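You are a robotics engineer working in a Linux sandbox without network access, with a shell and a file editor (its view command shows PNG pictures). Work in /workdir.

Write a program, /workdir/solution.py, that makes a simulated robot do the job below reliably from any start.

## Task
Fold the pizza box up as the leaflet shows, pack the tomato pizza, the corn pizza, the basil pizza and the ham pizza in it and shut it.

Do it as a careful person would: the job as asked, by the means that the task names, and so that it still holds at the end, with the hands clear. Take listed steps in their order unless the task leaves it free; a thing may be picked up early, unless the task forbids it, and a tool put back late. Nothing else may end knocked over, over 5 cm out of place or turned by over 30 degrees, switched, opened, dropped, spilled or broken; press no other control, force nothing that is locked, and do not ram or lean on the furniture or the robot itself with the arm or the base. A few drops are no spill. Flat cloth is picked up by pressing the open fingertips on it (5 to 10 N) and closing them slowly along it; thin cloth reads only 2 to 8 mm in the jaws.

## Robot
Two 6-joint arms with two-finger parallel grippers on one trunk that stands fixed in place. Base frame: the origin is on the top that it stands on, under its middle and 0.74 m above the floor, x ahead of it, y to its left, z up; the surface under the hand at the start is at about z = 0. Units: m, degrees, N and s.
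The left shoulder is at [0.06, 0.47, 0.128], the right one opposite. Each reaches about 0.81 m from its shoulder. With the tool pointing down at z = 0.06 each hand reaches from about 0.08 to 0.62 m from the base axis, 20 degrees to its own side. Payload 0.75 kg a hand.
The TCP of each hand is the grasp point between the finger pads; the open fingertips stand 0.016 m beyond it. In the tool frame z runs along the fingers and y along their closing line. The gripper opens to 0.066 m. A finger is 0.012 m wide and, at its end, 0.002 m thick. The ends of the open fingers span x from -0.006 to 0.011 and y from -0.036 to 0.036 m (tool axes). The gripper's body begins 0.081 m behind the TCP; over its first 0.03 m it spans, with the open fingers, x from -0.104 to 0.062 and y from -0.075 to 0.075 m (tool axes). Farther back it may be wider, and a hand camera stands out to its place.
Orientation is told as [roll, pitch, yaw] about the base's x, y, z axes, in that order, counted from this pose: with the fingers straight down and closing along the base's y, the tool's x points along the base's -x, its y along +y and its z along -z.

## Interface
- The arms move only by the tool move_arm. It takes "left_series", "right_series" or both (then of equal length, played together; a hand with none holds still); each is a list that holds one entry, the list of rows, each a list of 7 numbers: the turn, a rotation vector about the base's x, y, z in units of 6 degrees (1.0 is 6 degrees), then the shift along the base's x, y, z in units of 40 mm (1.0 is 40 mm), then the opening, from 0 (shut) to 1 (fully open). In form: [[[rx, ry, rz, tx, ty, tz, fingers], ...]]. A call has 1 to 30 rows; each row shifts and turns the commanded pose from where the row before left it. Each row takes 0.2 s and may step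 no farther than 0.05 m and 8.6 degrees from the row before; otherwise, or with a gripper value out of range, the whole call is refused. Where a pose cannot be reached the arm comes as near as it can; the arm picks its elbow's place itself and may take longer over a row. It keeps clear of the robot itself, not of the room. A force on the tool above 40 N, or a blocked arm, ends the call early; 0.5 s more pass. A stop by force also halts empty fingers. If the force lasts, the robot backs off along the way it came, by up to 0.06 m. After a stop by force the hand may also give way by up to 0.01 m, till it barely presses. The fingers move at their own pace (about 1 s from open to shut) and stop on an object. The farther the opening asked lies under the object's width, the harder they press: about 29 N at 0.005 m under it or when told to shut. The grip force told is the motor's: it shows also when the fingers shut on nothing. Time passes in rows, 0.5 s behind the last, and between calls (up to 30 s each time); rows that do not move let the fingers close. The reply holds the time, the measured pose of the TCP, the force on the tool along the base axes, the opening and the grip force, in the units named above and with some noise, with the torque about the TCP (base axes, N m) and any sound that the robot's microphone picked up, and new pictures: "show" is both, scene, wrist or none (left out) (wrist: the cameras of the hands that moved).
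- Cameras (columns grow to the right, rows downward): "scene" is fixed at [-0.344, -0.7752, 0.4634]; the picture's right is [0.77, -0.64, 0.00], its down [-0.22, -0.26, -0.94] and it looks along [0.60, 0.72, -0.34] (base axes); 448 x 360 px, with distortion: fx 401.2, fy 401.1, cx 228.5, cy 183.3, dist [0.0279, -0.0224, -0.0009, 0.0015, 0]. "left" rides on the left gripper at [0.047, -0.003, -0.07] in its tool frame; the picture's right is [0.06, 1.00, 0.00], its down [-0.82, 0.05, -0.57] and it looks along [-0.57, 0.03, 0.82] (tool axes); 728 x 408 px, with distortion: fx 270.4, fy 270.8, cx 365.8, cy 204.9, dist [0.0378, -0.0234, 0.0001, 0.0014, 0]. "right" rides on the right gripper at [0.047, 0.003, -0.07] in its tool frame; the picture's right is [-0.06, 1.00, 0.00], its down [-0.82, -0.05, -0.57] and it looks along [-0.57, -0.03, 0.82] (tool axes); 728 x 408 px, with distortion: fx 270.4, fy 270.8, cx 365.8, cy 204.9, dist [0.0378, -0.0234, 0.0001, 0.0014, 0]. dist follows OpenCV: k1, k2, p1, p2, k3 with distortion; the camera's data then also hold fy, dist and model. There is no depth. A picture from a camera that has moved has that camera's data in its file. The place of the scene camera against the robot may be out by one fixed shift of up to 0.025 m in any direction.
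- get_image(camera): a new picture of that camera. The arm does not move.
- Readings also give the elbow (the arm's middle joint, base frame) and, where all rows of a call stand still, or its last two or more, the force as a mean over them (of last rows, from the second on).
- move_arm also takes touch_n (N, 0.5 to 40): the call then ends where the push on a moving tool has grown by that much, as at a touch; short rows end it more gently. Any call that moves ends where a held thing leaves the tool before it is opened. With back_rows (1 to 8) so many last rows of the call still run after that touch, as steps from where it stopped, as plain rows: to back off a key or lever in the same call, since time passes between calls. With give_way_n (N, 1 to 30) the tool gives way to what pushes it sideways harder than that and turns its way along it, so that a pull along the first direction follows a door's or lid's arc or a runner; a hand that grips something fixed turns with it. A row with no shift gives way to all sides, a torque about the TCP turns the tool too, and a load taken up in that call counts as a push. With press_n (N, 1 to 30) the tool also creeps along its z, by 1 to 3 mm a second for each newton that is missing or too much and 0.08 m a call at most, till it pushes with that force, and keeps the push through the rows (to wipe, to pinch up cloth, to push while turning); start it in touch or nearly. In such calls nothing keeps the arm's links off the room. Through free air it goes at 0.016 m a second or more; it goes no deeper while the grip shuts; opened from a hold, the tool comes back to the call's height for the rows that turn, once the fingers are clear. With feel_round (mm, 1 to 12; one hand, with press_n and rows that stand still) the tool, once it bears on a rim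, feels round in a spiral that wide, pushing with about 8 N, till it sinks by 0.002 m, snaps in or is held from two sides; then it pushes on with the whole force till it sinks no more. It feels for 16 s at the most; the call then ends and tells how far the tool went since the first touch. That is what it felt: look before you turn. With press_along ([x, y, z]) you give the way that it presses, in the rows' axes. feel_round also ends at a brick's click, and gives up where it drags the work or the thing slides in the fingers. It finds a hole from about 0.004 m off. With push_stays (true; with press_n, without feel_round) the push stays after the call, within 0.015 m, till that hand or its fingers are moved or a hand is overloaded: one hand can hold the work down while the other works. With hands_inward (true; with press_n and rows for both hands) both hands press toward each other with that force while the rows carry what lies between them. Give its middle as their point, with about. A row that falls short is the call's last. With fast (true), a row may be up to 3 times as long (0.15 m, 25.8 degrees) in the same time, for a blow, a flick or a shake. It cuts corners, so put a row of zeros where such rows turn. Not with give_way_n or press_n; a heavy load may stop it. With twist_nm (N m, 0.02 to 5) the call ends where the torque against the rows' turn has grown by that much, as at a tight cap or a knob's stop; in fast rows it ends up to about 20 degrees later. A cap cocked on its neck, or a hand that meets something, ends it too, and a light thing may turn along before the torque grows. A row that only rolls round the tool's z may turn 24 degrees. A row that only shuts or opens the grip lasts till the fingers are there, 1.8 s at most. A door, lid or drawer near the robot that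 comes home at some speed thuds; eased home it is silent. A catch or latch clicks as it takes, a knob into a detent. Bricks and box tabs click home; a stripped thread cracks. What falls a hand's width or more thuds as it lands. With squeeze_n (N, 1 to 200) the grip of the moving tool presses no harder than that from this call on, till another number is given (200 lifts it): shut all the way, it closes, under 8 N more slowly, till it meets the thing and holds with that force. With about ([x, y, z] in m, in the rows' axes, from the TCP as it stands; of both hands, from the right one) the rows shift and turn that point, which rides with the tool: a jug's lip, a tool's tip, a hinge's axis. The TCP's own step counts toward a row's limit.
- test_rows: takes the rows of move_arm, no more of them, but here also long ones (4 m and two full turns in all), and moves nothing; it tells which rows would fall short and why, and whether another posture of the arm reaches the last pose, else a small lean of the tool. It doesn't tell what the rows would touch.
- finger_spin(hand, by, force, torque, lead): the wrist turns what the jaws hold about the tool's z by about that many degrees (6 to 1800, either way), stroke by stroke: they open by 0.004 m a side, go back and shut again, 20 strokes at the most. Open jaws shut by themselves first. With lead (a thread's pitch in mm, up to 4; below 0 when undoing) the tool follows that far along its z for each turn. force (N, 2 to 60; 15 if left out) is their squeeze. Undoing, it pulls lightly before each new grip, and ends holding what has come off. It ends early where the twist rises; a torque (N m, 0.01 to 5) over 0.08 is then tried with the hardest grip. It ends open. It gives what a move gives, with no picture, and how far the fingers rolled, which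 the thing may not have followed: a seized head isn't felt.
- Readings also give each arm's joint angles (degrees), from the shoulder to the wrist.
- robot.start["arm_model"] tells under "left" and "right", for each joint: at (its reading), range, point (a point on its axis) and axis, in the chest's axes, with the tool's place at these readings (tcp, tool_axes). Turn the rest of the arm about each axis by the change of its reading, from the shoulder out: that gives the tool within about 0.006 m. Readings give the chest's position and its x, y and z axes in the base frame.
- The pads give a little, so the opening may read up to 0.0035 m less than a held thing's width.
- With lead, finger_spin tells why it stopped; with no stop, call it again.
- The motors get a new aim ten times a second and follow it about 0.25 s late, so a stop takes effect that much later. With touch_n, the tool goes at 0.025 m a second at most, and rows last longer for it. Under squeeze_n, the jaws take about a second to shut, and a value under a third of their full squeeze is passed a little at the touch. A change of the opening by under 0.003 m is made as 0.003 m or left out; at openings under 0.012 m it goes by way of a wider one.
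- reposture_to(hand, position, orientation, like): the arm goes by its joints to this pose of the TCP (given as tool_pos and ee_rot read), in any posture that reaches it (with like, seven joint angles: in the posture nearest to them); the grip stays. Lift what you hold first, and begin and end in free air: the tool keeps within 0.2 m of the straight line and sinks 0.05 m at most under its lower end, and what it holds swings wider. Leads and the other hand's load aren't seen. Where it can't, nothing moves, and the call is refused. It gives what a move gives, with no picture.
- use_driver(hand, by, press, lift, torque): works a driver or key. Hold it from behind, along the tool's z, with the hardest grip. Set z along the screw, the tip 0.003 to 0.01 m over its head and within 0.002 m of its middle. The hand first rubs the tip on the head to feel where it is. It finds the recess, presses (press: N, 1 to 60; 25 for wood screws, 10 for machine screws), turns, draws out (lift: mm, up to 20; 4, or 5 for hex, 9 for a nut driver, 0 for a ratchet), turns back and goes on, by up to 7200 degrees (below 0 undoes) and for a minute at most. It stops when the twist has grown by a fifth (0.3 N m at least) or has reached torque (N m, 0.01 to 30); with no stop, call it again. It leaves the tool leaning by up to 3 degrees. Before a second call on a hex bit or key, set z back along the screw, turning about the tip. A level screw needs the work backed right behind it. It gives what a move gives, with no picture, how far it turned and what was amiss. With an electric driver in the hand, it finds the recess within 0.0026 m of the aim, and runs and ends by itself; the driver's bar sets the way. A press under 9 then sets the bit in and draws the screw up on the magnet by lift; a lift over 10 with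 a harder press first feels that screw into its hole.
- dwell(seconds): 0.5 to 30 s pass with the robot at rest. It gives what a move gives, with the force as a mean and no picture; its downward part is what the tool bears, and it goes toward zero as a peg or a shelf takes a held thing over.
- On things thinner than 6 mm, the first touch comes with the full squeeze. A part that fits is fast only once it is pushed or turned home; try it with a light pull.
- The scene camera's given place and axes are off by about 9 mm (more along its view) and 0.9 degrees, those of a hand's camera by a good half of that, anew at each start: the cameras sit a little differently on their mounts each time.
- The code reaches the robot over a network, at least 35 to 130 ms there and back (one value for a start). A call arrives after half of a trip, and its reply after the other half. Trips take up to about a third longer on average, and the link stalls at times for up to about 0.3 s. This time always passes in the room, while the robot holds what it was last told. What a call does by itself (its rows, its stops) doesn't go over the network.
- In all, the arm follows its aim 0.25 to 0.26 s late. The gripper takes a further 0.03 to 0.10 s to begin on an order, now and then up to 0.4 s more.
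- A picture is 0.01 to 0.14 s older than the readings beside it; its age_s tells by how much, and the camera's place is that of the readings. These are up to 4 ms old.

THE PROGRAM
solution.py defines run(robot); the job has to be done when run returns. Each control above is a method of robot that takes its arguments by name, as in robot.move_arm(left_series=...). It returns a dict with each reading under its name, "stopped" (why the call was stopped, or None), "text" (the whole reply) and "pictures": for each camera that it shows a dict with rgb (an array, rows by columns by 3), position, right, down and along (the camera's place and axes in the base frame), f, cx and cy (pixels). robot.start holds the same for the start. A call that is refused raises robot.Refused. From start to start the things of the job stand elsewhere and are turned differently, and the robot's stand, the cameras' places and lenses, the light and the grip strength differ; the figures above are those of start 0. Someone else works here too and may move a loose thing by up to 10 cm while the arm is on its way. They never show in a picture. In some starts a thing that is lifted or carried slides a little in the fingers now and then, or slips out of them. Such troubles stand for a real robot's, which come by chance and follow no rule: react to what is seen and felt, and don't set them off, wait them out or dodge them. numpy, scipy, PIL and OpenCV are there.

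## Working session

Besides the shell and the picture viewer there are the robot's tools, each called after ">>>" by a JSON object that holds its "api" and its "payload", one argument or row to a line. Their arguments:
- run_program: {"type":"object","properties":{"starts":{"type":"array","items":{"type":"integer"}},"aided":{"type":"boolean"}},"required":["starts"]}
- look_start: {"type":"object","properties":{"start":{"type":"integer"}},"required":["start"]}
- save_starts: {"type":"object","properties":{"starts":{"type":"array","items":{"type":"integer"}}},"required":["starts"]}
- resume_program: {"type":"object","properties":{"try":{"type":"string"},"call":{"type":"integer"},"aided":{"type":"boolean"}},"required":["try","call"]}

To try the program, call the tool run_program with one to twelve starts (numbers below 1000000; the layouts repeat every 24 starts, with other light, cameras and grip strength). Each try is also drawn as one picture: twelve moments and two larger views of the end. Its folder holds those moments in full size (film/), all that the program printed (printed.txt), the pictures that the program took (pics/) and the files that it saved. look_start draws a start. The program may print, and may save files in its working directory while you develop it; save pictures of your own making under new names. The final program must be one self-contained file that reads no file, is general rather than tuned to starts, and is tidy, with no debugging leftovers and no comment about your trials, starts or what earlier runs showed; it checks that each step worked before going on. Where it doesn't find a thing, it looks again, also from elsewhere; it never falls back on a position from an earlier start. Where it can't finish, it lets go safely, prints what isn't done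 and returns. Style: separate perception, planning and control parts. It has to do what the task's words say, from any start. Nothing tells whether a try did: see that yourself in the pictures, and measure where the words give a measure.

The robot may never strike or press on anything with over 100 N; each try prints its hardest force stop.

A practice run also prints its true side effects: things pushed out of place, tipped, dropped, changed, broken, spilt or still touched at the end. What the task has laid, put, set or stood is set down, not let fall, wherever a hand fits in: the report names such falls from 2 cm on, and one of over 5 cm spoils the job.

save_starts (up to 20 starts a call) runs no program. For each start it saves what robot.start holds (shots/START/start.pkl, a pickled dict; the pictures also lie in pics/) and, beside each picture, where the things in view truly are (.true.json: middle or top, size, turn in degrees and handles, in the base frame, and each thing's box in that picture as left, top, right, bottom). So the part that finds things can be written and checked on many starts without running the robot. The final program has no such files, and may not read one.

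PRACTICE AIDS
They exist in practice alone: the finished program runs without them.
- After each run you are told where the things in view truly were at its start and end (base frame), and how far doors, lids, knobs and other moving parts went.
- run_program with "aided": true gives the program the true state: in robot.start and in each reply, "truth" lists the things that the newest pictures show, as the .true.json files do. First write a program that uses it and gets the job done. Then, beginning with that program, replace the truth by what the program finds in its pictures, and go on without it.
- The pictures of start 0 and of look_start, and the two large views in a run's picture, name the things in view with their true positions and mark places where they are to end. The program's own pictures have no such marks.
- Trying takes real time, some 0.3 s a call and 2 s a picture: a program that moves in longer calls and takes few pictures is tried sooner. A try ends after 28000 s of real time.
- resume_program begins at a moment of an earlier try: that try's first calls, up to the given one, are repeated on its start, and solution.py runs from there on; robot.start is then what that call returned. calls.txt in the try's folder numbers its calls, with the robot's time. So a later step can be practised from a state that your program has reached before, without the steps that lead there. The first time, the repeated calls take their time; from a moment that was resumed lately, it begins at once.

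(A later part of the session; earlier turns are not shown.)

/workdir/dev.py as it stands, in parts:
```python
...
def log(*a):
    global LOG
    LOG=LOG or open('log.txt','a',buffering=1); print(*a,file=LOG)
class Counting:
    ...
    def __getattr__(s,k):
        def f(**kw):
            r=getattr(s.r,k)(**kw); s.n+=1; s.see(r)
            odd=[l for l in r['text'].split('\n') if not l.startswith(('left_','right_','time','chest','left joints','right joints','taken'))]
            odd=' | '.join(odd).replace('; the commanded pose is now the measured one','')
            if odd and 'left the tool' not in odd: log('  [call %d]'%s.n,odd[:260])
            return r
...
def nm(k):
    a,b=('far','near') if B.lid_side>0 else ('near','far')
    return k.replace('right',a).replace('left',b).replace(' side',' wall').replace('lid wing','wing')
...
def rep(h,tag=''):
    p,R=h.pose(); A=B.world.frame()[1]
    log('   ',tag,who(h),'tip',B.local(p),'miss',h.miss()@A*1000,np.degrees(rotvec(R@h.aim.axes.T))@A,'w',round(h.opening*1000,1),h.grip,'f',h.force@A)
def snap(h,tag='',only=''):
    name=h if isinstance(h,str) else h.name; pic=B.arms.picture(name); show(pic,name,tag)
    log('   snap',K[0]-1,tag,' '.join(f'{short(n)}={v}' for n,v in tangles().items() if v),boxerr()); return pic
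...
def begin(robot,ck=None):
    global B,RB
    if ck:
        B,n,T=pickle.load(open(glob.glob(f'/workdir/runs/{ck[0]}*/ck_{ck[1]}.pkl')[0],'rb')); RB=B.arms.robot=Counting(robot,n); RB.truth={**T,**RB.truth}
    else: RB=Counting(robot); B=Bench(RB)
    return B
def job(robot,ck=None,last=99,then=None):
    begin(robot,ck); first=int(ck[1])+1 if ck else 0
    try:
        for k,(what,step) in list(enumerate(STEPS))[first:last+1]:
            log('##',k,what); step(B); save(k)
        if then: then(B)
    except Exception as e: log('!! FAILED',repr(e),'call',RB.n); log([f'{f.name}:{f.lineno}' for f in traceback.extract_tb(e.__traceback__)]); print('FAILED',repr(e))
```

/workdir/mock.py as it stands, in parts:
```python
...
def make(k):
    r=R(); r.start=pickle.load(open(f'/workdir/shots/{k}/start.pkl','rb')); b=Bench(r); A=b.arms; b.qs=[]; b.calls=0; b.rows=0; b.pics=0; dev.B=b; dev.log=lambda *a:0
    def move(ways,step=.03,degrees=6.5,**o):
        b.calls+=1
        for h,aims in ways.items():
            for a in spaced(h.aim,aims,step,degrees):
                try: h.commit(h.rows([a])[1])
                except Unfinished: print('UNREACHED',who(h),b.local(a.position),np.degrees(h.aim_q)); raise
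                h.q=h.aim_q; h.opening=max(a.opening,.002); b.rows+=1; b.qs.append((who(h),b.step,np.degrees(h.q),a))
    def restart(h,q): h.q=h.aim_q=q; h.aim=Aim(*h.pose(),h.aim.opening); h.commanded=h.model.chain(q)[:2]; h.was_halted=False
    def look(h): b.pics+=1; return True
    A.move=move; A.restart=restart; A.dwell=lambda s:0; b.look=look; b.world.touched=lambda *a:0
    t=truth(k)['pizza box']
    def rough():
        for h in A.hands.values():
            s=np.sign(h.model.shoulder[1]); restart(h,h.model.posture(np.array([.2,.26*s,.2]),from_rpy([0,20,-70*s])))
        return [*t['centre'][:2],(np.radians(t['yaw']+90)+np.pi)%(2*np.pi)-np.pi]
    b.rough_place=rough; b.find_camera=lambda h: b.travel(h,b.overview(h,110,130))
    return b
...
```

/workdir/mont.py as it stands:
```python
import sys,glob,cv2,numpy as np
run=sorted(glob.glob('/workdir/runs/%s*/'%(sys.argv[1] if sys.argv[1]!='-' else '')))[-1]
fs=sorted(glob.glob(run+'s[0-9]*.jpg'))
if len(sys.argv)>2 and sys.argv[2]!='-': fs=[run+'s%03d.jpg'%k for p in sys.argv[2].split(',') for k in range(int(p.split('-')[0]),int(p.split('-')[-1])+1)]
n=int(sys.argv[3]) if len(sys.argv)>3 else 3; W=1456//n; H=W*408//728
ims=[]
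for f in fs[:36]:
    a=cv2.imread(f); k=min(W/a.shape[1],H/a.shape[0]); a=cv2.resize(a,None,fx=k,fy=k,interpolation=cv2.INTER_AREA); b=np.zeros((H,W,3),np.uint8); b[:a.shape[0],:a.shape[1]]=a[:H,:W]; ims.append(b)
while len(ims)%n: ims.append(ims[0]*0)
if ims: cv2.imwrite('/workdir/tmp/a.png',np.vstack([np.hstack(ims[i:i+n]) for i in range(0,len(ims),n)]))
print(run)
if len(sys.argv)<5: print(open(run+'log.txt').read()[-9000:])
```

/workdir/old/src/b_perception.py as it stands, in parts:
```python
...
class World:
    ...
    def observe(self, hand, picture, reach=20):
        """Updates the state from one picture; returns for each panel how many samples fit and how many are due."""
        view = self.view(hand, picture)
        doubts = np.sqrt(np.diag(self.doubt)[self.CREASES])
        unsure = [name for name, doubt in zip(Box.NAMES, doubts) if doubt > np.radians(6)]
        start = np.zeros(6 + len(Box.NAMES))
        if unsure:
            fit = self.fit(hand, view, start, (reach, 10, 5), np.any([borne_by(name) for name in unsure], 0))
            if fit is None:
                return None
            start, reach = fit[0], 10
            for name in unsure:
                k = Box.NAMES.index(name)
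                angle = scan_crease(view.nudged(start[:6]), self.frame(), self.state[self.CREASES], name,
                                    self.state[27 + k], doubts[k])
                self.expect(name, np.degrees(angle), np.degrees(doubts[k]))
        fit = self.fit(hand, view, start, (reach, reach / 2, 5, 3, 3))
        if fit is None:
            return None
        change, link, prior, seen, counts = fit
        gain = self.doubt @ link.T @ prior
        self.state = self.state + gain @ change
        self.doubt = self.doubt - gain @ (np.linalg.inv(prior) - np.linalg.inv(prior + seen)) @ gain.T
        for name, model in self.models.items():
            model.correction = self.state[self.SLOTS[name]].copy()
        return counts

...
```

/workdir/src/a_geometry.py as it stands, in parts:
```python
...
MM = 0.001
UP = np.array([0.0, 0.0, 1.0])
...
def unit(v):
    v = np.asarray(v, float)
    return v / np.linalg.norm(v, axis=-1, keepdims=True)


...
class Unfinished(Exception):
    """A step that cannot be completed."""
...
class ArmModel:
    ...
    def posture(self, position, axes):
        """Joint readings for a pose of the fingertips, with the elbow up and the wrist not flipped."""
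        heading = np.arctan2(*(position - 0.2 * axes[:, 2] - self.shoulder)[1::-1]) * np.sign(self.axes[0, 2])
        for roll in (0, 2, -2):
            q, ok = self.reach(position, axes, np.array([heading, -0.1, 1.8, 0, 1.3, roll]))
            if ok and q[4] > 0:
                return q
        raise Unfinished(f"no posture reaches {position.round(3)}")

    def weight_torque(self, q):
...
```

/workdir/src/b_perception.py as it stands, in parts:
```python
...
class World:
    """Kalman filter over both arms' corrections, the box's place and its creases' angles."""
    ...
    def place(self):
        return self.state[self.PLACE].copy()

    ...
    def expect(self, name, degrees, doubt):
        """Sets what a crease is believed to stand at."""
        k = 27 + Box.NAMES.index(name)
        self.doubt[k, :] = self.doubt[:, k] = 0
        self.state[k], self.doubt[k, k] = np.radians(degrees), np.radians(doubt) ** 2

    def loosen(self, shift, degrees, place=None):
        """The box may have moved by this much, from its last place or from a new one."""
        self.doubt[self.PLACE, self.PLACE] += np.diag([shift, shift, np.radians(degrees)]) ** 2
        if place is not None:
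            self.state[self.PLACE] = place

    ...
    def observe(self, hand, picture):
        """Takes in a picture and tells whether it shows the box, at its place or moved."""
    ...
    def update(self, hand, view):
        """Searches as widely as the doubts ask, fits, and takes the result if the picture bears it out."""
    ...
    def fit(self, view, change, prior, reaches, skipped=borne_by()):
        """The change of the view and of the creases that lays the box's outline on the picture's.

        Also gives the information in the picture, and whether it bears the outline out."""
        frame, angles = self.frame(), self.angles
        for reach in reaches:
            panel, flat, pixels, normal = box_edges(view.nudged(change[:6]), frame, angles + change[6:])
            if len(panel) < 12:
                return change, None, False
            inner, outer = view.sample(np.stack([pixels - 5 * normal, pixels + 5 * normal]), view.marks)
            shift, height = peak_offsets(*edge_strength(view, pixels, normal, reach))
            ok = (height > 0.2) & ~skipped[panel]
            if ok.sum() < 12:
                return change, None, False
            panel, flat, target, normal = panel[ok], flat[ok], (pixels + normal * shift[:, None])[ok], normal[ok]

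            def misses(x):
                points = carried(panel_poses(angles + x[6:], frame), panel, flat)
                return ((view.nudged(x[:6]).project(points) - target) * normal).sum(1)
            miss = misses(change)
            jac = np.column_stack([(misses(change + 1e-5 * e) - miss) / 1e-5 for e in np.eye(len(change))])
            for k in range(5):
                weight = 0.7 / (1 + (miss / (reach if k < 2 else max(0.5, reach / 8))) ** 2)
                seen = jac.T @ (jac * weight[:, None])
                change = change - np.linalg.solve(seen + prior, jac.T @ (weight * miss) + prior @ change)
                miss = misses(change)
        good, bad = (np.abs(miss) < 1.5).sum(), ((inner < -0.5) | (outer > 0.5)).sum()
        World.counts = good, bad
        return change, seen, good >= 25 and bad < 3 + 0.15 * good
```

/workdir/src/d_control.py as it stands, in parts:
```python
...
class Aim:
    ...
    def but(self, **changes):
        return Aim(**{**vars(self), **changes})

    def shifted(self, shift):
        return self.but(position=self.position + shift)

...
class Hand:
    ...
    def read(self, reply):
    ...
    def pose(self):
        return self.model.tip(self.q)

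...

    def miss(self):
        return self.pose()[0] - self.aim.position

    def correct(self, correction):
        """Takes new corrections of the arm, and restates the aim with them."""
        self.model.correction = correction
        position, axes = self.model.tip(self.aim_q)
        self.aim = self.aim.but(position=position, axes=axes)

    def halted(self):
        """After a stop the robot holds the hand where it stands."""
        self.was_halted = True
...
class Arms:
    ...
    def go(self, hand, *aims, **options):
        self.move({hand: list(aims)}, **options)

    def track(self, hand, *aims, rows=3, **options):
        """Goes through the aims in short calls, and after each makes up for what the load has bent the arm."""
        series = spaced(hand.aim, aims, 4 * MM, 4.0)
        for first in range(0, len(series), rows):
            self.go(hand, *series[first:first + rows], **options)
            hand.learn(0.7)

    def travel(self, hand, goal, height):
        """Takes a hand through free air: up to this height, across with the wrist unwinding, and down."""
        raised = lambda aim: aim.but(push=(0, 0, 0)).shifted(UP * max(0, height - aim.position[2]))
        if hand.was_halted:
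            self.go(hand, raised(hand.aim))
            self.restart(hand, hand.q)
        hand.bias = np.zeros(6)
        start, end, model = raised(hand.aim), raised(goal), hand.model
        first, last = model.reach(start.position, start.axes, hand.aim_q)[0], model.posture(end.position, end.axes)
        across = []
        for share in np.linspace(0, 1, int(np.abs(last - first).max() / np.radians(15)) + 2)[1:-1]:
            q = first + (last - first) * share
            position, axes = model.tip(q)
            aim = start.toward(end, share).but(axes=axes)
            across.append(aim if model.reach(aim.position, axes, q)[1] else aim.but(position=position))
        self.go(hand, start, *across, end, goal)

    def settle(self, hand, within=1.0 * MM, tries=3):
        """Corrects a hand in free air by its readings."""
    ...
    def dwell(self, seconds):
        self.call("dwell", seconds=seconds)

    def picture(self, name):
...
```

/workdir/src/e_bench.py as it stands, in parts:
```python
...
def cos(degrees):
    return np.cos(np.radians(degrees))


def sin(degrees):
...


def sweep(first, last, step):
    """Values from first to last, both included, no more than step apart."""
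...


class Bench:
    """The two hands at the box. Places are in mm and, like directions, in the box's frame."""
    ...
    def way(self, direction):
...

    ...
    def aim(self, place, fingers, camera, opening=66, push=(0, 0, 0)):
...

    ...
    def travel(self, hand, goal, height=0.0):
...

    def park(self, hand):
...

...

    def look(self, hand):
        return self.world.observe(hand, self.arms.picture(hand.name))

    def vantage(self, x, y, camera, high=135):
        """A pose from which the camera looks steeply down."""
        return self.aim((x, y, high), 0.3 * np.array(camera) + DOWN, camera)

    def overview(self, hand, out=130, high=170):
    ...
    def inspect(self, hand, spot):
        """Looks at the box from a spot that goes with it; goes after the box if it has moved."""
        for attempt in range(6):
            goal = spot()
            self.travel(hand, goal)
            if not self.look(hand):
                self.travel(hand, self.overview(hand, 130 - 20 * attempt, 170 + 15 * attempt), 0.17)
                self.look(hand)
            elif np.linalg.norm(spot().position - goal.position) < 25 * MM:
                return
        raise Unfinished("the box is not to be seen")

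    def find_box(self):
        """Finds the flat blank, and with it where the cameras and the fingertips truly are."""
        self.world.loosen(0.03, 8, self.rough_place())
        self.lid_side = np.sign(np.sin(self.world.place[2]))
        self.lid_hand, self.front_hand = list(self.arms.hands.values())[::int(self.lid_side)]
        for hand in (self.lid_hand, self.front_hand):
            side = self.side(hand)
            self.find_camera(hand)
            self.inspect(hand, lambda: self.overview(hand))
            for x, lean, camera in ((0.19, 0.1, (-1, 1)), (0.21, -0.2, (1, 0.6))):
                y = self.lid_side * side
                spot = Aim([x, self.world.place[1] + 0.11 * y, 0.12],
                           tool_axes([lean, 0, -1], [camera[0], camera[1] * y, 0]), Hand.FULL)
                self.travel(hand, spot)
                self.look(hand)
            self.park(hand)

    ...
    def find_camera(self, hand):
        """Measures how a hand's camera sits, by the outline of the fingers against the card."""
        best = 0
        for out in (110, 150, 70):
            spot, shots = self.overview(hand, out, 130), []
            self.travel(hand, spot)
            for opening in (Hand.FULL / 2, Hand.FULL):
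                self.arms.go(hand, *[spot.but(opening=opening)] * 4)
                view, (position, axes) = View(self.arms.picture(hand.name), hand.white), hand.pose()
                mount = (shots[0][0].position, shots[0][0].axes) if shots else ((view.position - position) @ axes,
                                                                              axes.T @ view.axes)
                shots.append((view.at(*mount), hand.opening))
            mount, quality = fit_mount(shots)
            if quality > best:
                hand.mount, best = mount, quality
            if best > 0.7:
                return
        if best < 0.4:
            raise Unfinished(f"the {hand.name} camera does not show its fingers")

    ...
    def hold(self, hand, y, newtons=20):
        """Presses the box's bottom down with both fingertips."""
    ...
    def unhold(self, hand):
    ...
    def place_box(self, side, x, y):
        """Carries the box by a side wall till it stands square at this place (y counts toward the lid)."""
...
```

```bash
cd /workdir; python3 - <<'E'
import re
p='src/a_geometry.py'; s=open(p).read()
s=s.replace('''        raise Unfinished(f"no posture reaches {position.round(3)}")
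''','''        return None
''').replace('''"""Joint readings for a pose of the fingertips, with the elbow up and the wrist not flipped."""''','''"""Joint readings for a pose of the fingertips, with the elbow up and the wrist not flipped, or None."""''')
open(p,'w').write(s)
p='src/d_control.py'; s=open(p).read()
s=s.replace('''        across = []
        for share in np.linspace(0, 1, int(''','''        if last is None:
            raise Unfinished(f"the {hand.name} hand cannot reach {end.position.round(3)}")
        across = []
        for share in np.linspace(0, 1, int(''')
s=s.replace('''    def miss(self):
        return self.pose()[0] - self.aim.position
''','''    def miss(self):
        return self.pose()[0] - self.aim.position

    def within_reach(self, aim):
        """The aim, drawn toward the shoulder till the arm reaches it with a little to spare."""
        inward = unit((self.model.shoulder - aim.position) * [1, 1, 0]) * 15 * MM
        for steps in range(12):
            if self.model.posture(aim.position + (steps - 1) * inward, aim.axes) is not None:
                return aim.shifted(steps * inward)
        return aim
''')
open(p,'w').write(s)
p='src/e_bench.py'; s=open(p).read()
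s=s.replace('''    def look(self, hand):
        return self.world.observe(hand, self.arms.picture(hand.name))
''','''    def look(self, hand):
        return self.world.observe(hand, self.arms.picture(hand.name))

    def look_from(self, hand, spot, height=0.0):
        self.travel(hand, hand.within_reach(spot), height)
        return self.look(hand)
''')
s=s.replace('''            self.travel(hand, goal)
            if not self.look(hand):
                self.travel(hand, self.overview(hand, 130 - 20 * attempt, 170 + 15 * attempt), 0.17)
                self.look(hand)
''','''            if not self.look_from(hand, goal):
                self.look_from(hand, self.overview(hand, 130 - 20 * attempt, 170 + 15 * attempt), 0.17)
''')
s=s.replace('''                self.travel(hand, spot)
                self.look(hand)
            self.park''','''                self.look_from(hand, spot)
            self.park''')
s=s.replace("spot, shots = self.overview(hand, out, 130), []","spot, shots = hand.within_reach(self.overview(hand, out, 130)), []")
open(p,'w').write(s)
p='src/b_perception.py'; s=open(p).read()
s=s.replace("        World.counts = good, bad\n","")
open(p,'w').write(s)
p='mock.py'; s=open(p).read()
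s=s.replace("b.travel(h,b.overview(h,110,130))","b.travel(h,h.within_reach(b.overview(h,110,130)))")
open(p,'w').write(s)
E
cat > src/g_front.py <<'E'


class FrontWall:
    """The front hand raises the front wall and rolls the inner wall over the ears; the lid hand seats its tabs."""

    ALONG = 48          # where along the wall the front hand works
    ROLL = 33           # degrees by which that hand is rolled as it raises the wall
    BACKING = 35        # height at which its outer fingertip backs the wall
    HINGE = np.array([-91.5, 1.5])

    def __init__(self, bench):
        self.bench, self.arms, self.hand = bench, bench.arms, bench.front_hand

    def at(self, outer, roll, opening, push=(0, 0)):
        """The outer fingertip at this y and z, with the closing line rolled up toward the lid."""
        middle = outer + opening / 2 * np.array([cos(roll), sin(roll)])
        return self.bench.aim((self.ALONG, *middle), (0, sin(roll), -cos(roll)), (-1, 0, 0), opening, (0, *push))

    def raised(self, angle, newtons=2.5):
        """The outer finger bears the wall at this angle, first by its top corner and then by its face."""
        up, out = np.array([-cos(angle), sin(angle)]), np.array([-sin(angle), -cos(angle)])
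        across = np.array([cos(self.ROLL), sin(self.ROLL)])
        face = self.HINGE + (self.BACKING - 1.5) * up + 1.5 * out
        corner = self.HINGE + 58.5 * up + 1.5 * out
        return self.at(face + across * min(0, (corner - face) @ across), self.ROLL, 66, -out * newtons)

    def rolled(self, angle):
        """The inner fingertip bears on the inner wall, which slopes down into the box by this angle."""
        top = np.interp(angle, [52, 70, 90], [0, 45, 90])
        crease = np.array([-91.5 + 7 * sin(top), 51.5 + 7 * cos(top)])
        inner = crease + 36 * np.array([cos(angle), -sin(angle)]) + 1.5 * np.array([sin(angle), cos(angle)])
        outer = np.array([-93, min(self.BACKING, inner[1])])
        span = inner - outer
        push = np.interp(angle, [0, 15], [2.5, 0]), -np.interp(angle, [0, 10, 50, 90], [0, 2.5, 2.5, 0])
        return self.at(outer, np.degrees(np.arctan2(span[1], span[0])), np.hypot(*span), push)

    def lower_ears(self):
        """Presses the ears' ends down, so that the wall's top can pass over them."""
        at = lambda z, newtons=0: self.bench.aim((0, -90, z), (0, 0.35, -1), (0, -1, 0), 66, -newtons * UP)
        self.bench.travel(self.hand, at(60))
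        self.arms.settle(self.hand)
        self.arms.go(self.hand, at(42, 3), step=0.004)
        self.arms.go(self.hand, at(60), at(110))

    def stand_up(self):
        angle = self.bench.world.angle("front wall")
        start = self.raised(angle, 0).shifted(self.bench.way((0, -6, 0)) * MM)
        self.bench.travel(self.hand, start.shifted(-0.09 * start.axes[:, 2]))
        self.arms.go(self.hand, start.shifted(-0.02 * start.axes[:, 2]), start, step=0.012)
        self.arms.track(self.hand, *[self.raised(a) for a in sweep(angle, 90, 4)], *[self.raised(90)] * 3, rows=4)

    def roll_over(self):
        arms, hand = self.arms, self.hand
        arms.track(hand, *[self.rolled(angle) for angle in sweep(-6, 60, 3)], squeeze_n=15)
        pinch = lambda z, newtons=0: self.at(np.array([-88, z]), 0, 0, (0, -newtons))
        hand.bias *= 0.5
        arms.go(hand, pinch(24, 6), squeeze_n=13)
        arms.go(hand, pinch(12, 10), step=0.004)
        arms.go(hand, pinch(12), pinch(12), squeeze_n=20)
        arms.go(hand, pinch(12), squeeze_n=12)

    def top(self, z, newtons=0):
        """The lid hand's shut fingers on the wall's top."""
        return self.bench.aim((-60, -85.5, z), (0.15, -0.2, -1), (0, 1, 0), 3, -newtons * UP)

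    def inside(self, y, opening=16, newtons=0):
        """The front hand's inner fingertip at the foot of the inner wall."""
        return self.at(np.array([y - opening, 9]), 0, opening, (-newtons, 0))

    def meet(self):
        arms, presser = self.arms, self.bench.lid_hand
        self.bench.unhold(presser)
        self.bench.travel(presser, self.top(100).shifted(self.bench.way((0, 60, 0)) * MM))
        arms.go(presser, self.top(80), self.top(64))
        arms.settle(presser)
        arms.go(presser, self.top(57), self.top(55, 12), step=0.004)

    def seat(self):
        arms, hand, presser = self.arms, self.hand, self.bench.lid_hand
        arms.go(hand, hand.aim.but(opening=16 * MM), squeeze_n=200)
        arms.go(hand, self.inside(-79), *[self.inside(-82, newtons=2)] * 3)
        arms.go(presser, *[self.top(52, 22)] * 3)
        arms.dwell(2)

    def leave(self):
        arms, hand, presser = self.arms, self.hand, self.bench.lid_hand
        arms.go(hand, self.inside(-78, 24), self.inside(-73, 30))
        arms.dwell(6)
        arms.go(presser, self.top(56), self.top(80), self.top(110).shifted(self.bench.way((0, 100, 0)) * MM))
        arms.go(hand, hand.aim.shifted(0.11 * UP))


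def roll_front_wall(bench):
    wall, world = FrontWall(bench), bench.world
    bench.place_box("far", 0.195, 0.085)
    bench.inspect(bench.lid_hand, lambda: bench.overview(bench.lid_hand, 100, 130))
    bench.hold(bench.lid_hand, 50)
    bench.inspect(bench.front_hand, lambda: bench.vantage(0, -170, (0, -1, 0), 150))
    wall.lower_ears()
    wall.stand_up()
    wall.roll_over()
    wall.meet()
    wall.seat()
    wall.leave()
    for name, angle in (("front wall", 90), ("wall top", 85), ("inner wall", 95), ("near wall", 90), ("far wall", 90)):
        world.expect(name, angle, 1)
    world.loosen(4 * MM, 2)
    bench.inspect(bench.front_hand, lambda: bench.overview(bench.front_hand, 130, 130))
    bench.park(bench.front_hand)
E
cat > src/z_run.py <<'E'


# =============================================================== the job

STEPS = (
    ("find the box", Bench.find_box),
    ("fold the side walls", fold_side_walls),
    ("fold the front ears", fold_front_ears),
    ("crease the front wall", crease_front_wall),
    ("roll the front wall over", roll_front_wall),
    ("fold the back ears", fold_back_ears),
    ("crease the lid's flap and wings", crease_lid),
)
E
python3 mock.py; python3 mock.py 0; grep -n "" runs/083_start0/calls.txt | sed -n '283,290p' | cut -c1-150; tail -22 runs/083_start0/log.txt | cut -c1-220
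```

```text
L 0 [ 32. -27. 100.  -6.  69. -94.] [ 74.   6. 115.  10. 104.  26.]
L 1 [ 32. -27.  96. -42.  49. -50.] [ 88.  29. 121.  38.  98.  42.]
L 2 [ 32. -28. 103.  -9.  21. -79.] [ 77.   3. 144.  50.  98. -12.]
L 3 [ 32. -27.  43.  -1.  15. -41.] [ 76.  47. 120.  72.  98.  76.]
L 4 [ 57. -11.  62.  -9.  20. -70.] [ 84.  31. 137.  45.  94.  67.]
L 5 [  32.  -27.   88.   -8.   54. -162.] [ 84.  23. 121.   0.  98. 125.]
L 6 [  32.  -30.  109.  -69.   35. -151.] [ 84.  17. 151.  32.  98.  43.]
F 0 [ 32. -27.  52. -13.  78. -83.] [ 76.  36. 109.  10. 106.  32.]
F 2 [  32.  -27.   45.   -6.   66. -160.] [ 85.  50. 109.   0. 108. 132.]
F 4 [ 32. -27.  61.  -5.  26. -41.] [ 75.  36. 117.  41. 103.  69.]
F 5 [ 32. -27.  72.  -5.  24. -41.] [ 74.  25. 113.  24.  99. -16.]
0 calls 266 rows 2603 pics 49
283:283 654.4 s move_arm
284:284 657.0 s move_arm
285:285 657.0 s get_image
286:286 661.3 s move_arm
287:287 662.1 s move_arm
288:288 662.8 s reposture_to
289:289 665.0 s move_arm
290:290 665.0 s get_image
 look 15 c191 F  [194 113] 0 err [-3 -3 -1] -0 nw=93 nbe=-39/-37 fw=89 ffe=-33 fbe=-35 
 look 16 c199 F  [194 112] 0 err [-3 -2 -1] -0 nw=93 nfe=-37 nbe=-39/-37 fw=87 ffe=90 fbe=-35 
 look 17 c207 F  [195 113] 0 err [-4 -3 -1] -0 nw=88 nfe=90 nbe=-39/-37 fw=87 ffe=90 fbe=-35 
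== checkpoint 2 call 210
## 3 crease the front wall
 look 18 c212 L  [196 111] 0 err [-5 -1  0] -0 nw=88 nfe=90 fw=87 ffe=90 fbe=-35 
    touch dz 0.2
 look 19 c224 L  [201 123] -3 err [-3 -2  0] -0 iw=10 nw=88 nfe=90/88 fw=87/92 ffe=90 fbe=-35 
    touch dz 0.1
 look 20 c236 L  [204 132] -4 err [-4 -2  0] -1 iw=16 nw=88 nfe=89 fw=87/92 ffe=90 fbe=-35 
    touch dz 0.0
    close d=14 slip=5 end=5 L tip [  -2.5 -155.7   18. ] miss [-2.5 -5.6  1.8] [-0.4  0.  -0.6] w 42.2 11.4 f [  2.3 -10.1  20.6]
 look 21 c251 L  [206 139] -4 err [-4 -2  0] -1 iw=32 nw=88 nfe=89 fw=87/91 ffe=90/84 fbe=-35 
    touch dz -0.0
    close d=19 slip=2 end=10 L tip [  -1.2 -135.2    6.7] miss [-1.2 -1.1 -0.4] [ 0.2 -0.2 -0.3] w 10.3 1.7 f [-0.2 -0.4 20.8]
 look 22 c271 L  [205 138] -4 err [-3 -3  0] -1 iw=79/77 nw=88 nfe=89 fw=87/91 ffe=90/84 fbe=-35 
 look 23 c273 L  [206 138] -4 err [-4 -3  0] -1 iw=79/77 nw=87 nfe=89 fw=87/91 ffe=90/84 fbe=-35 
    touch dz -0.0
 look 24 c285 L  [206 142] -5 err [-3 -1  0] -0 FW=21 wt=0/2 iw=79 nw=87 nfe=89 fw=87/89 ffe=90/86 fbe=-35 
== checkpoint 3 call 285
   snap 25 board fbe=-34 nbe=-37 iw=78 fw=89 err [-3 -1  0] -0
   snap 26 board fbe=-34 nbe=-37 iw=78 wt=2 err [-3 -1  0] -0
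```

```bash
cd /workdir; cat >> dev.py <<'E'
def watched(cls,names,cam=lambda s:B.lid_hand):
    for name in names:
        def mk(f,name):
            def g(s,*a,**k):
                r=f(s,*a,**k); rep(B.front_hand,name); 
                if name in('meet','seat','leave'): rep(B.lid_hand,name)
                snap(cam(s),name); return r
            return g
        setattr(cls,name,mk(getattr(cls,name),name))
E
cat > solution.py <<'E'
import sys; sys.path.insert(0,'/workdir')
import dev
from dev import *
watched(FrontWall,['lower_ears','stand_up','roll_over','meet','seat','leave'])
def run(robot):
    job(robot,("083",3))
E
```

```text
(no output)
```

>>> {"api": "resume_program", "payload": {
  "try": "083_start0",
  "call": 285,
  "aided": true
}}

```text
start 0: the program ran to its end; ended at 686 s after 26 calls; force stops 2, the hardest at 48 N; side effects: pizza box is still touched; picture: runs/084_start0/film.png
truly, at the start (base frame, m): pizza box middle [0.188, 0.071, 0.002], turned 29.0 degrees; tomato pizza middle [0.112, -0.203, 0.021], turned -85.0 degrees; pizza box inside top [0.187, 0.072, 0.003], turned 29.0 degrees; corn pizza middle [0.115, -0.297, 0.021], turned -2.0 degrees; basil pizza middle [0.219, -0.292, 0.021], turned 94.0 degrees; ham pizza middle [0.215, -0.198, 0.021], turned 179.0 degrees; pizza box right lid wing middle [0.164, 0.322, 0.002], turned to 0.0 degrees (shut 90.0, open 0.0); wooden serving board middle [0.165, -0.247, 0.006], turned -88.0 degrees; pizza box right back ear middle [0.229, 0.227, 0.002], turned to 0.0 degrees (shut 90.0, open 0.0); leaflet middle [0.462, 0.102, 0.133], turned -88.0 degrees
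truly, at the end (base frame, m): pizza box middle [0.191, 0.08, 0.001], turned -1.0 degrees; tomato pizza middle [0.112, -0.203, 0.021], turned -85.0 degrees; pizza box inside top [0.191, 0.082, 0.003], turned -1.0 degrees; corn pizza middle [0.115, -0.297, 0.021], turned -2.0 degrees; basil pizza middle [0.219, -0.292, 0.021], turned 94.0 degrees; ham pizza middle [0.215, -0.198, 0.021], turned 179.0 degrees; pizza box back wall middle [0.192, 0.197, 0.002], turned to 0.2 degrees (shut 90.0, open 0.0); pizza box right side middle [0.277, 0.079, 0.027], turned to 89.4 degrees (shut 90.0, open 0.0); pizza box left side middle [0.103, 0.082, 0.027], turned to 86.6 degrees (shut 90.0, open 0.0); pizza box right back ear middle [0.295, 0.19, 0.026], turned to -34.2 degrees (shut 90.0, open 0.0); pizza box left back ear middle [0.088, 0.193, 0.025], turned to -34.3 degrees (shut 90.0, open 0.0); pizza box right front ear middle [0.247, -0.009, 0.027], turned to 88.7 degrees (shut 90.0, open 0.0); pizza box left front ear middle [0.131, -0.008, 0.028], turned to 89.1 degrees (shut 90.0, open 0.0); pizza box inner wall middle [0.188, -0.093, 0.002], turned to -0.0 degrees (shut 90.0, open 0.0); pizza box wall top middle [0.189, -0.065, 0.002], turned to 0.6 degrees (shut 90.0, open 0.0); pizza box front wall middle [0.189, -0.036, 0.002], turned to 0.1 degrees (shut 90.0, open 0.0)
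truly, parts that move: pizza box right lid wing turns from 90 (shut) to 0 (open) degrees: 0 at the start, 0 to 0.4 on the way, 0.3 at the end; pizza box right back ear turns from 90 (shut) to 0 (open) degrees: 0 at the start, -65.7 to 0.1 on the way, -34.2 at the end; pizza box lid turns from 90 (shut) to 0 (open) degrees: 0 at the start, -0.2 to 0.1 on the way, -0.2 at the end; pizza box lid flap turns from 90 (shut) to 0 (open) degrees: 0 at the start, 0 to 0 on the way, 0 at the end; pizza box back wall turns from 90 (shut) to 0 (open) degrees: -0 at the start, -0.2 to 0.4 on the way, 0.2 at the end; pizza box right side turns from 90 (shut) to 0 (open) degrees: 0 at the start, 0 to 156.9 on the way, 89.4 at the end; pizza box inner wall turns from 90 (shut) to 0 (open) degrees: 0 at the start, -0.1 to 0 on the way, -0 at the end; pizza box left front ear turns from 90 (shut) to 0 (open) degrees: -0 at the start, -69.3 to 150.8 on the way, 89.1 at the end
FAILED RuntimeError('too many failed looks')
```

```bash
cd /workdir; python3 mont.py - - 4; head -5 runs/083_start0/calls.txt; wc -l runs/083_start0/calls.txt runs/084_start0/calls.txt; head -3 runs/084_start0/calls.txt; tail -3 runs/084_start0/calls.txt; sed -n '205,230p' runs/083_start0/calls.txt | tr '\n' ';'
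```

```text
/workdir/runs/084_start0/
## 4 roll the front wall over
  [call 286] stops so far: 2, the hardest at 48 N
 look 0 c287 L  [182 116] 1 err [-1 -4  0] 0 nw=88 nbe=-39/-34 fw=87/89 ffe=90 fbe=-35 
  [call 288] stops so far: 2, the hardest at 48 N
 look 1 c289 L  [182 115] 1 err [-1 -3  0] 0 nw=88 nbe=-38/-34 fw=87/89 ffe=90 fbe=-35 
  [call 290] stops so far: 2, the hardest at 48 N
  [call 291] stops so far: 2, the hardest at 48 N
  [call 292] stops so far: 2, the hardest at 48 N
  [call 293] stops so far: 2, the hardest at 48 N
  [call 294] stops so far: 2, the hardest at 48 N
 look 2 c295 L  [192  83] -1 err [-2 -2  0] -0 nw=87 nbe=-38/-34 fw=87/89 ffe=89 fbe=-35 
  [call 296] stops so far: 2, the hardest at 48 N
 look 3 c297 L  [193  84] -1 err [-3 -2  0] -0 nw=87 nfe=89 nbe=-38/-34 fw=88 ffe=89 fbe=-35 
  [call 298] stops so far: 2, the hardest at 48 N
  [call 299] stops so far: 2, the hardest at 48 N
  [call 300] stops so far: 2, the hardest at 48 N
  [call 301] stops so far: 2, the hardest at 48 N
  [call 302] stops so far: 2, the hardest at 48 N
 look 4 c303 F FAIL [193  84] -1 err [-2 -4 -1] -0 FW=21/0 iw=79/0 nw=87 nfe=89 nbe=-38/-34 fw=88 ffe=89 fbe=-35 
  [call 304] stops so far: 2, the hardest at 48 N
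 look 5 c305 F FAIL [193  84] -1 err [-2 -4 -1] -0 FW=21/0 nw=87 nfe=89 nbe=-38/-34 fw=88 ffe=89 fbe=-35 
  [call 306] stops so far: 2, the hardest at 48 N
 look 6 c307 F FAIL [193  84] -1 err [-2 -4 -1] -0 FW=21/0 iw=79/0 nw=87 nfe=89 nbe=-38/-34 fw=88 ffe=89 fbe=-35 
  [call 308] stops so far: 2, the hardest at 48 N
 look 7 c309 F FAIL [193  84] -1 err [-2 -4 -1] -0 FW=21/0 nw=87 nfe=89 nbe=-38/-34 fw=88 ffe=89 fbe=-35 
  [call 310] stops so far: 2, the hardest at 48 N
 look 8 c311 F FAIL [193  84] -1 err [-2 -4 -1] -0 FW=21/0 iw=79/0 nw=87 nfe=89 nbe=-38/-34 fw=88 ffe=89 fbe=-35 
!! FAILED RuntimeError('too many failed looks') call 311
['job:87', 'roll_front_wall:98', 'inspect:97', 'look_from:84', 'look:80', 'observe:52']

1 1.9 s reposture_to
2 1.9 s get_image
3 3.9 s reposture_to
4 3.9 s get_image
5 7.2 s move_arm
  292 runs/083_start0/calls.txt
  311 runs/084_start0/calls.txt
  603 total
1 1.9 s reposture_to
2 1.9 s get_image
3 3.9 s reposture_to
309 683.6 s get_image
310 686.1 s move_arm
311 686.2 s get_image
205 458.5 s move_arm;206 463.1 s move_arm;207 463.1 s get_image;208 467.2 s move_arm;209 470.0 s move_arm;210 472.6 s move_arm;211 476.8 s move_arm;212 476.8 s get_image;213 479.3 s move_arm;214 480.1 s move_arm;215 480.9 s move_arm;216 481.6 s move_arm;217 483.8 s move_arm;218 486.3 s move_arm;219 487.9 s move_arm;220 494.5 s move_arm;221 503.0 s dwell;222 507.4 s move_arm;223 510.4 s move_arm;224 510.4 s get_image;225 513.2 s move_arm;226 514.1 s move_arm;227 515.0 s move_arm;228 515.7 s move_arm;229 517.9 s move_arm;230 520.5 s move_arm;
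```

View /workdir/runs/084_start0/film.png

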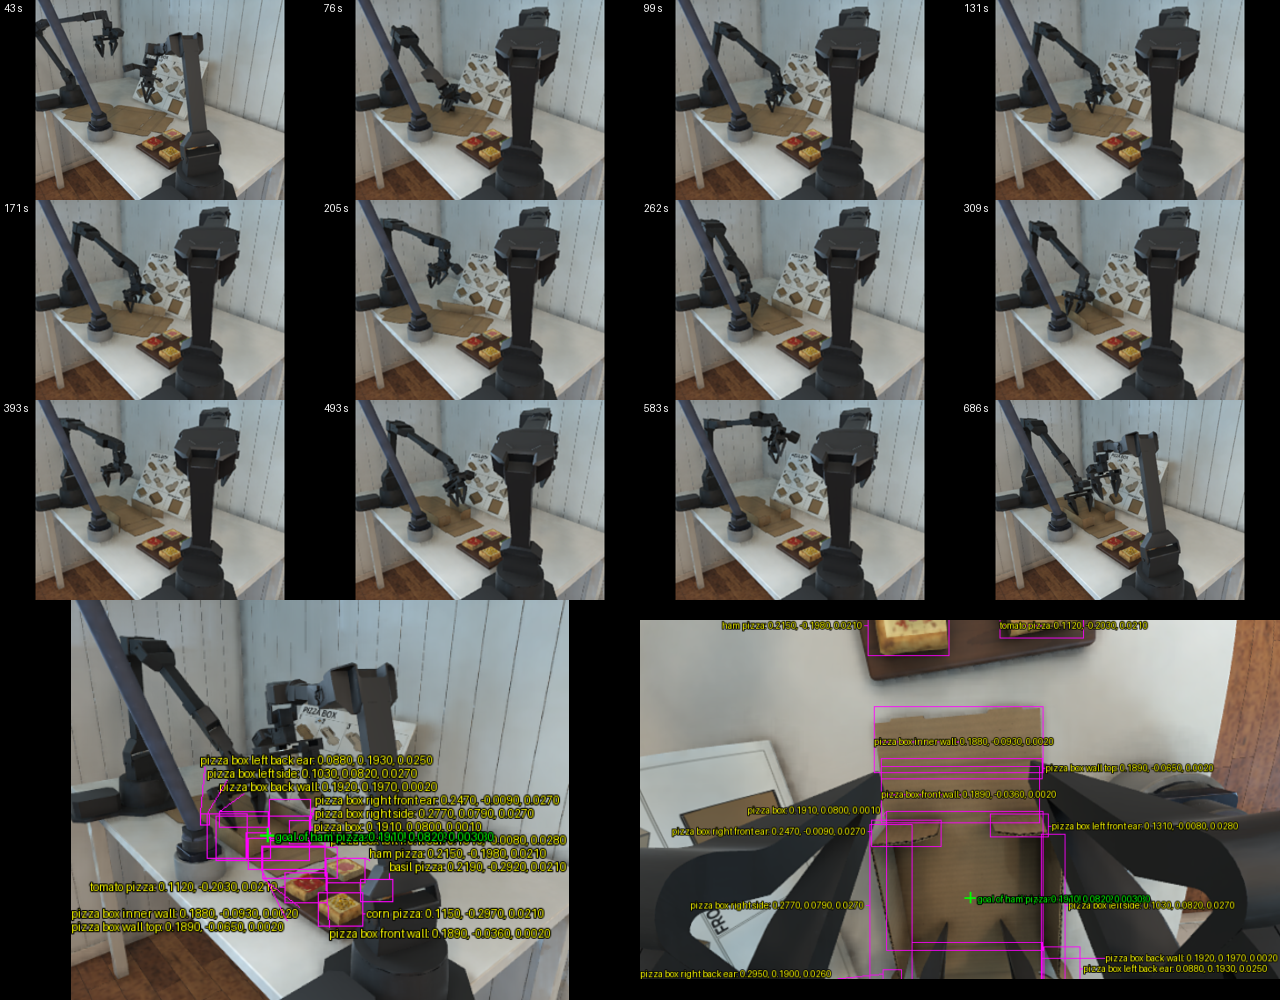

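```bash
cd /workdir; paste <(cut -d' ' -f1,2,4 runs/083_start0/calls.txt) <(cut -d' ' -f2 runs/084_start0/calls.txt) | awk '{d=$4-$2; if ((d-p)>0.15||(p-d)>0.15) print $0, d; p=d}' | head -40
```

```text
105 222.4 move_arm	222.2 -0.2
112 238.2 move_arm	237.3 -0.9
125 272.4 move_arm	271.7 -0.7
129 278.1 move_arm	277.9 -0.2
143 311.6 move_arm	310.8 -0.8
146 314.7 move_arm	313.7 -1
160 346.4 move_arm	345.4 -1
164 353.0 move_arm	351.9 -1.1
168 358.2 move_arm	356.3 -1.9
169 358.9 move_arm	357.3 -1.6
181 389.2 move_arm	388.8 -0.4
195 416.7 move_arm	416.4 -0.3
213 479.3 move_arm	478.1 -1.2
223 510.4 move_arm	508.8 -1.6
225 513.2 move_arm	510.3 -2.9
226 514.1 move_arm	511.4 -2.7
232 528.7 move_arm	525.4 -3.3
235 544.8 move_arm	540.7 -4.1
237 547.6 move_arm	542.5 -5.1
242 559.8 move_arm	550.1 -9.7
246 566.1 move_arm	556.1 -10
250 582.8 move_arm	571.8 -11
252 585.7 move_arm	574.5 -11.2
260 597.2 move_arm	586.4 -10.8
261 599.7 move_arm	588.4 -11.3
263 602.2 move_arm	590.3 -11.9
269 620.4 reposture_to	609.3 -11.1
286 661.3 move_arm	650.8 -10.5
287 662.1 move_arm	650.9 -11.2
288 662.8 reposture_to	652.6 -10.2
289 665.0 move_arm	652.6 -12.4
290 665.0 get_image	655.2 -9.8
291 666.8 move_arm	657.6 -9.2
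292 666.9 get_image	659.4 -7.5
	661.3 0
```

```bash
cd /workdir; python3 - <<'E'
p='dev.py'; s=open(p).read()
s=s.replace('''def job(robot,ck=None,last=99,then=None):
    begin(robot,ck); first=int(ck[1])+1 if ck else 0
''','''def resync():
    T={}
    for c in ('scene','left','right'): B.arms.picture(c); T.update(RB.fresh)
    A={nm(k):t['now'] for k,t in T.items() if 'now' in t}; b=T['pizza box']; odd={n:(round(B.world.angle(n)),round(v)) for n,v in A.items() if abs(B.world.angle(n)-v)>4}
    for n in odd: B.world.expect(n,A[n],2)
    e=np.array(b['centre'][:2])-B.world.place[:2]; log('resync',odd,e*1000,'unseen',[n for n in Box.NAMES[1:] if n not in A])
    if np.abs(e).max()>.006: B.world.loosen(.006,2,[*b['centre'][:2],(np.radians(b['yaw']+90)+np.pi)%(2*np.pi)-np.pi])
    for h in B.arms.hands.values(): h.read(RB.r.start); h.was_halted=True
def job(robot,ck=None,last=99,then=None,first=None):
    begin(robot,ck); first=first or (int(ck[1])+1 if ck else 0)
    if ck: resync()
''')
s=s.replace('''            odd=' | '.join(odd)''','''            if not r.get('stopped'): odd=[l for l in odd if not l.startswith('stops so far')]
            odd=' | '.join(odd)''')
open(p,'w').write(s)
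E
cat > solution.py <<'E'
import sys; sys.path.insert(0,'/workdir')
import dev
from dev import *
watched(FrontWall,['lower_ears','stand_up','roll_over','meet','seat','leave'])
def run(robot):
    job(robot,("083",3),first=3)
E
```

```text
(no output)
```

>>> {"api": "resume_program", "payload": {
  "try": "083_start0",
  "call": 285,
  "aided": true
}}

```text
start 0: the program ran to its end; ended at 954 s after 159 calls; force stops 0; side effects: none; picture: runs/085_start0/film.png
truly, at the start (base frame, m): pizza box middle [0.188, 0.071, 0.002], turned 29.0 degrees; tomato pizza middle [0.112, -0.203, 0.021], turned -85.0 degrees; pizza box inside top [0.187, 0.072, 0.003], turned 29.0 degrees; corn pizza middle [0.115, -0.297, 0.021], turned -2.0 degrees; basil pizza middle [0.219, -0.292, 0.021], turned 94.0 degrees; ham pizza middle [0.215, -0.198, 0.021], turned 179.0 degrees; pizza box right lid wing middle [0.164, 0.322, 0.002], turned to 0.0 degrees (shut 90.0, open 0.0); wooden serving board middle [0.165, -0.247, 0.006], turned -88.0 degrees; pizza box right back ear middle [0.229, 0.227, 0.002], turned to 0.0 degrees (shut 90.0, open 0.0); leaflet middle [0.462, 0.102, 0.133], turned -88.0 degrees
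truly, at the end (base frame, m): pizza box middle [0.184, 0.087, 0.002], turned 0.0 degrees; tomato pizza middle [0.112, -0.203, 0.021], turned -85.0 degrees; pizza box inside top [0.184, 0.089, 0.003], turned 0.0 degrees; corn pizza middle [0.115, -0.297, 0.021], turned -2.0 degrees; basil pizza middle [0.219, -0.292, 0.021], turned 94.0 degrees; ham pizza middle [0.215, -0.198, 0.021], turned 179.0 degrees; pizza box left side middle [0.096, 0.087, 0.027], turned to 88.4 degrees (shut 90.0, open 0.0); pizza box inner wall middle [0.183, -0.011, 0.053], turned to 78.3 degrees (shut 90.0, open 0.0); pizza box wall top middle [0.183, -0.035, 0.045], turned to 38.2 degrees (shut 90.0, open 0.0); pizza box front wall middle [0.183, -0.02, 0.021], turned to 52.3 degrees (shut 90.0, open 0.0); pizza box left back ear middle [0.081, 0.199, 0.026], turned to -34.0 degrees (shut 90.0, open 0.0); pizza box left front ear middle [0.125, -0.002, 0.027], turned to 88.0 degrees (shut 90.0, open 0.0); pizza box back wall middle [0.184, 0.204, 0.002], turned to -0.0 degrees (shut 90.0, open 0.0); pizza box right side middle [0.271, 0.086, 0.027], turned to 88.7 degrees (shut 90.0, open 0.0); pizza box right back ear middle [0.287, 0.198, 0.026], turned to -34.0 degrees (shut 90.0, open 0.0); pizza box left lid wing middle [0.083, 0.319, 0.002], turned to 0.1 degrees (shut 90.0, open 0.0)
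truly, parts that move: pizza box right lid wing turns from 90 (shut) to 0 (open) degrees: 0 at the start, 0 to 0.3 on the way, 0.3 at the end; pizza box right back ear turns from 90 (shut) to 0 (open) degrees: 0 at the start, -34.2 to 0 on the way, -34 at the end; pizza box right front ear turns from 90 (shut) to 0 (open) degrees: 88.7 at the start, 79.5 to 114 on the way, 88.9 at the end; pizza box left front ear turns from 90 (shut) to 0 (open) degrees: 89.1 at the start, 88 to 90 on the way, 88 at the end; pizza box front wall turns from 90 (shut) to 0 (open) degrees: 0.1 at the start, -0.3 to 90.6 on the way, 52.3 at the end; pizza box wall top turns from 90 (shut) to 0 (open) degrees: 0.6 at the start, -0.6 to 70 on the way, 38.2 at the end; pizza box right side turns from 90 (shut) to 0 (open) degrees: 88.8 at the start, 86.4 to 91.9 on the way, 88.7 at the end; pizza box inner wall turns from 90 (shut) to 0 (open) degrees: -0 at the start, -0 to 136 on the way, 78.3 at the end
FAILED RuntimeError('too many failed looks')
```

```bash
cd /workdir; python3 mont.py - - 5
```

```text
/workdir/runs/085_start0/
resync {'front wall': (21, 0), 'inner wall': (79, 0), 'near back ear': (-39, -34)} [-25.5 -29.8] unseen ['lid', 'lid flap', 'near wing', 'far wing']
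## 3 crease the front wall
 look 0 c292 L  [184 113] 1 err [-3 -1  0] -0 nw=87 nfe=89 fw=87/89 ffe=90 fbe=-35 
    touch dz -0.0
 look 1 c307 L  [185 122] 1 err [-3 -1  0] -1 iw=13/15 nw=87 nfe=89 fw=87/89 ffe=90/86 fbe=-35 
    touch dz 0.1
    close d=13 slip=2 end=7 L tip [   1.3 -153.2   18.3] miss [ 1.3 -2.3  1.9] [-0.4 -0.5  0.2] w 42.9 11.0 f [ 1.3 -8.4 18.4]
 look 2 c324 L  [187 134] -1 err [-3 -1  0] -1 iw=32 nw=87 nfe=89 fw=87/91 ffe=90/80 fbe=-35 
    touch dz 0.0
    close d=19 slip=-1 end=12 L tip [   4.5 -132.     6.9] miss [ 4.5  1.7 -0.1] [ 0.2 -0.5  0.5] w 11.0 0.1 f [ 2.4 -7.  20.3]
 look 3 c340 L  [186 136] -1 err [-3 -1  0] -1 iw=78 nw=87 nfe=89 nbe=-33 fw=87/91 ffe=89/80 fbe=-35 
 look 4 c342 L  [186 136] -1 err [-3 -1  0] -1 iw=78 nw=87 nfe=89 nbe=-33 fw=87/91 ffe=89/80 fbe=-35 
    touch dz -0.0
 look 5 c354 L  [183 164] -1 err [-2  0  0] -1 iw=78 nw=87 nfe=89 fw=88/91 ffe=89/80 fbe=-35 
 look 6 c356 L  [183 164] -1 err [-2  0  0] -1 iw=78 nw=87 nfe=89 nbe=-33 fw=88/91 ffe=89/80 fbe=-35 
    touch dz -0.0
 look 7 c368 L  [184 165] -1 err [-4  0  0] -1 FW=23/19 wt=0/2 iw=78 nw=87 nfe=89 nbe=-33 fw=88/86 ffe=90/82 fbe=-35 
== checkpoint 3 call 368
## 4 roll the front wall over
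 look 8 c370 L  [184 165] -1 err [-4  0  0] -1 nw=87 nfe=89 nbe=-33 fw=88/86 ffe=89/82 fbe=-35 
 look 9 c376 L  [192  85] 0 err [-3  1  0] -1 nw=87 nbe=-33 fw=90 ffe=89/82 fbe=-35 
 look 10 c378 L  [192  86] 0 err [-3  0  0] -1 nw=87 nfe=88 nbe=-33 fw=90 ffe=89/82 fbe=-35 
 look 11 c384 F  [193  86] 0 err [-4 -2 -1] -1 FW=20 iw=78 nw=87 nfe=88 nbe=-33 fw=90 ffe=89/82 fbe=-35 
    lower_ears F tip [  0.9 -89.4 105.5] miss [ 0.9  0.6 -4.5] [-0.5 -0.   0.4] w 64.2 0.0 f [-0.3  0.3 -1.2]
   snap 12 lower_ears iw=78 fw=90 nw=87 ffe=83 nfe=89 FW=19 wt=1 nbe=-34 fbe=-34 err [-4 -2 -1] -1
    stand_up F tip [ 49.3 -65.6  52.5] miss [ 1.3 -0.3 -0.5] [ 0.1  0.1 -0.3] w 65.0 2.4 f [ 2.2 -4.6  1. ]
   snap 13 stand_up ffe=90 iw=77 wt=1 FW=90 fw=88 nw=87 nbe=-34 fbe=-34 nfe=90 err [-4 -2 -1] -1
    roll_over F tip [ 47.5 -86.7  16.9] miss [-0.5  1.3  4.9] [ 0.3 -0.1  0.1] w 12.2 10.7 f [-1.  -3.1  8.1]
   snap 14 roll_over ffe=90 iw=124 FW=90 wt=49 fw=88 nw=88 nfe=90 nbe=-34 fbe=-34 err [-4 -2 -1] -1
    meet F tip [ 47.5 -86.1  15.8] miss [-0.5  1.9  3.8] [0.5 0.1 0. ] w 8.7 10.5 f [-0.3 -2.1  2.9]
    meet L tip [-59.  -83.8  55.6] miss [1.  1.7 0.6] [ 0.1  0.2 -0.1] w 3.4 0.2 f [-0.4  1.3 13.8]
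   snap 15 meet ffe=90 nfe=90 iw=119 FW=90 wt=60 fw=89 nw=88 nbe=-34 fbe=-34 BW=-1 err [-4  0  0] -1 TILT 1
    seat F tip [ 47.5 -89.4   8.4] miss [-0.5  0.6 -0.6] [ 0.2 -0.   0.2] w 16.0 0.4 f [-0.4  2.9 -0.4]
    seat L tip [-59.1 -84.5  54.7] miss [0.9 1.  2.7] [-0.1  0.2  0.1] w 3.0 0.0 f [-0.   1.  25.6]
   snap 16 seat ffe=90 nfe=90 FW=90 iw=108 wt=70 fw=89 nw=88 nbe=-34 fbe=-34 BW=-1 err [-4 -1  1] -1 TILT 1
    leave F tip [ 48.3 -88.6 113.5] miss [ 0.3 -0.6 -5.5] [-0.4  0.2 -0.1] w 30.0 1.0 f [-0.2  0.3 -1.7]
    leave L tip [-59.5  17.2 107.9] miss [ 0.5  2.7 -2.1] [0.3 0.1 0.1] w 3.8 0.1 f [ 0.4 -2.5  0.4]
   snap 17 leave ffe=89 nw=88 iw=102 FW=88 wt=50 fw=89 nbe=-34 nfe=89 BW=1 fbe=-34 err [ -2 -17  74] 0 TILT 16
 look 18 c436 F FAIL [193  86] 0 err [-9  1  0] 0 FW=90/52 wt=85/38 iw=95/78 nw=90/88 nfe=88 nbe=-33 fw=90 ffe=89 fbe=-35 
 look 19 c438 F FAIL [193  86] 0 err [-9  1  0] 0 FW=90/52 wt=85/38 iw=95/78 nw=90/88 nfe=88 nbe=-33 fw=90 ffe=89 fbe=-35 
 look 20 c440 F FAIL [193  86] 0 err [-9  1  0] 0 FW=90/52 wt=85/38 iw=95/78 nw=90/88 nfe=88 nbe=-33 fw=90 ffe=89 fbe=-35 
 look 21 c442 F FAIL [193  86] 0 err [-9  1  0] 0 FW=90/52 wt=85/38 iw=95/78 nw=90/88 nfe=88 nbe=-33 fw=90 ffe=89 fbe=-35 
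 look 22 c444 F FAIL [193  86] 0 err [-9  1  0] 0 FW=90/52 wt=85/38 iw=95/78 nw=90/88 nfe=88 nbe=-33 fw=90 ffe=89 fbe=-35 
!! FAILED RuntimeError('too many failed looks') call 444
['job:97', 'roll_front_wall:108', 'inspect:97', 'look_from:84', 'look:80', 'observe:53']
```

```bash
cd /workdir; python3 mont.py - 11-18 3 q
```

```text
/workdir/runs/085_start0/
```

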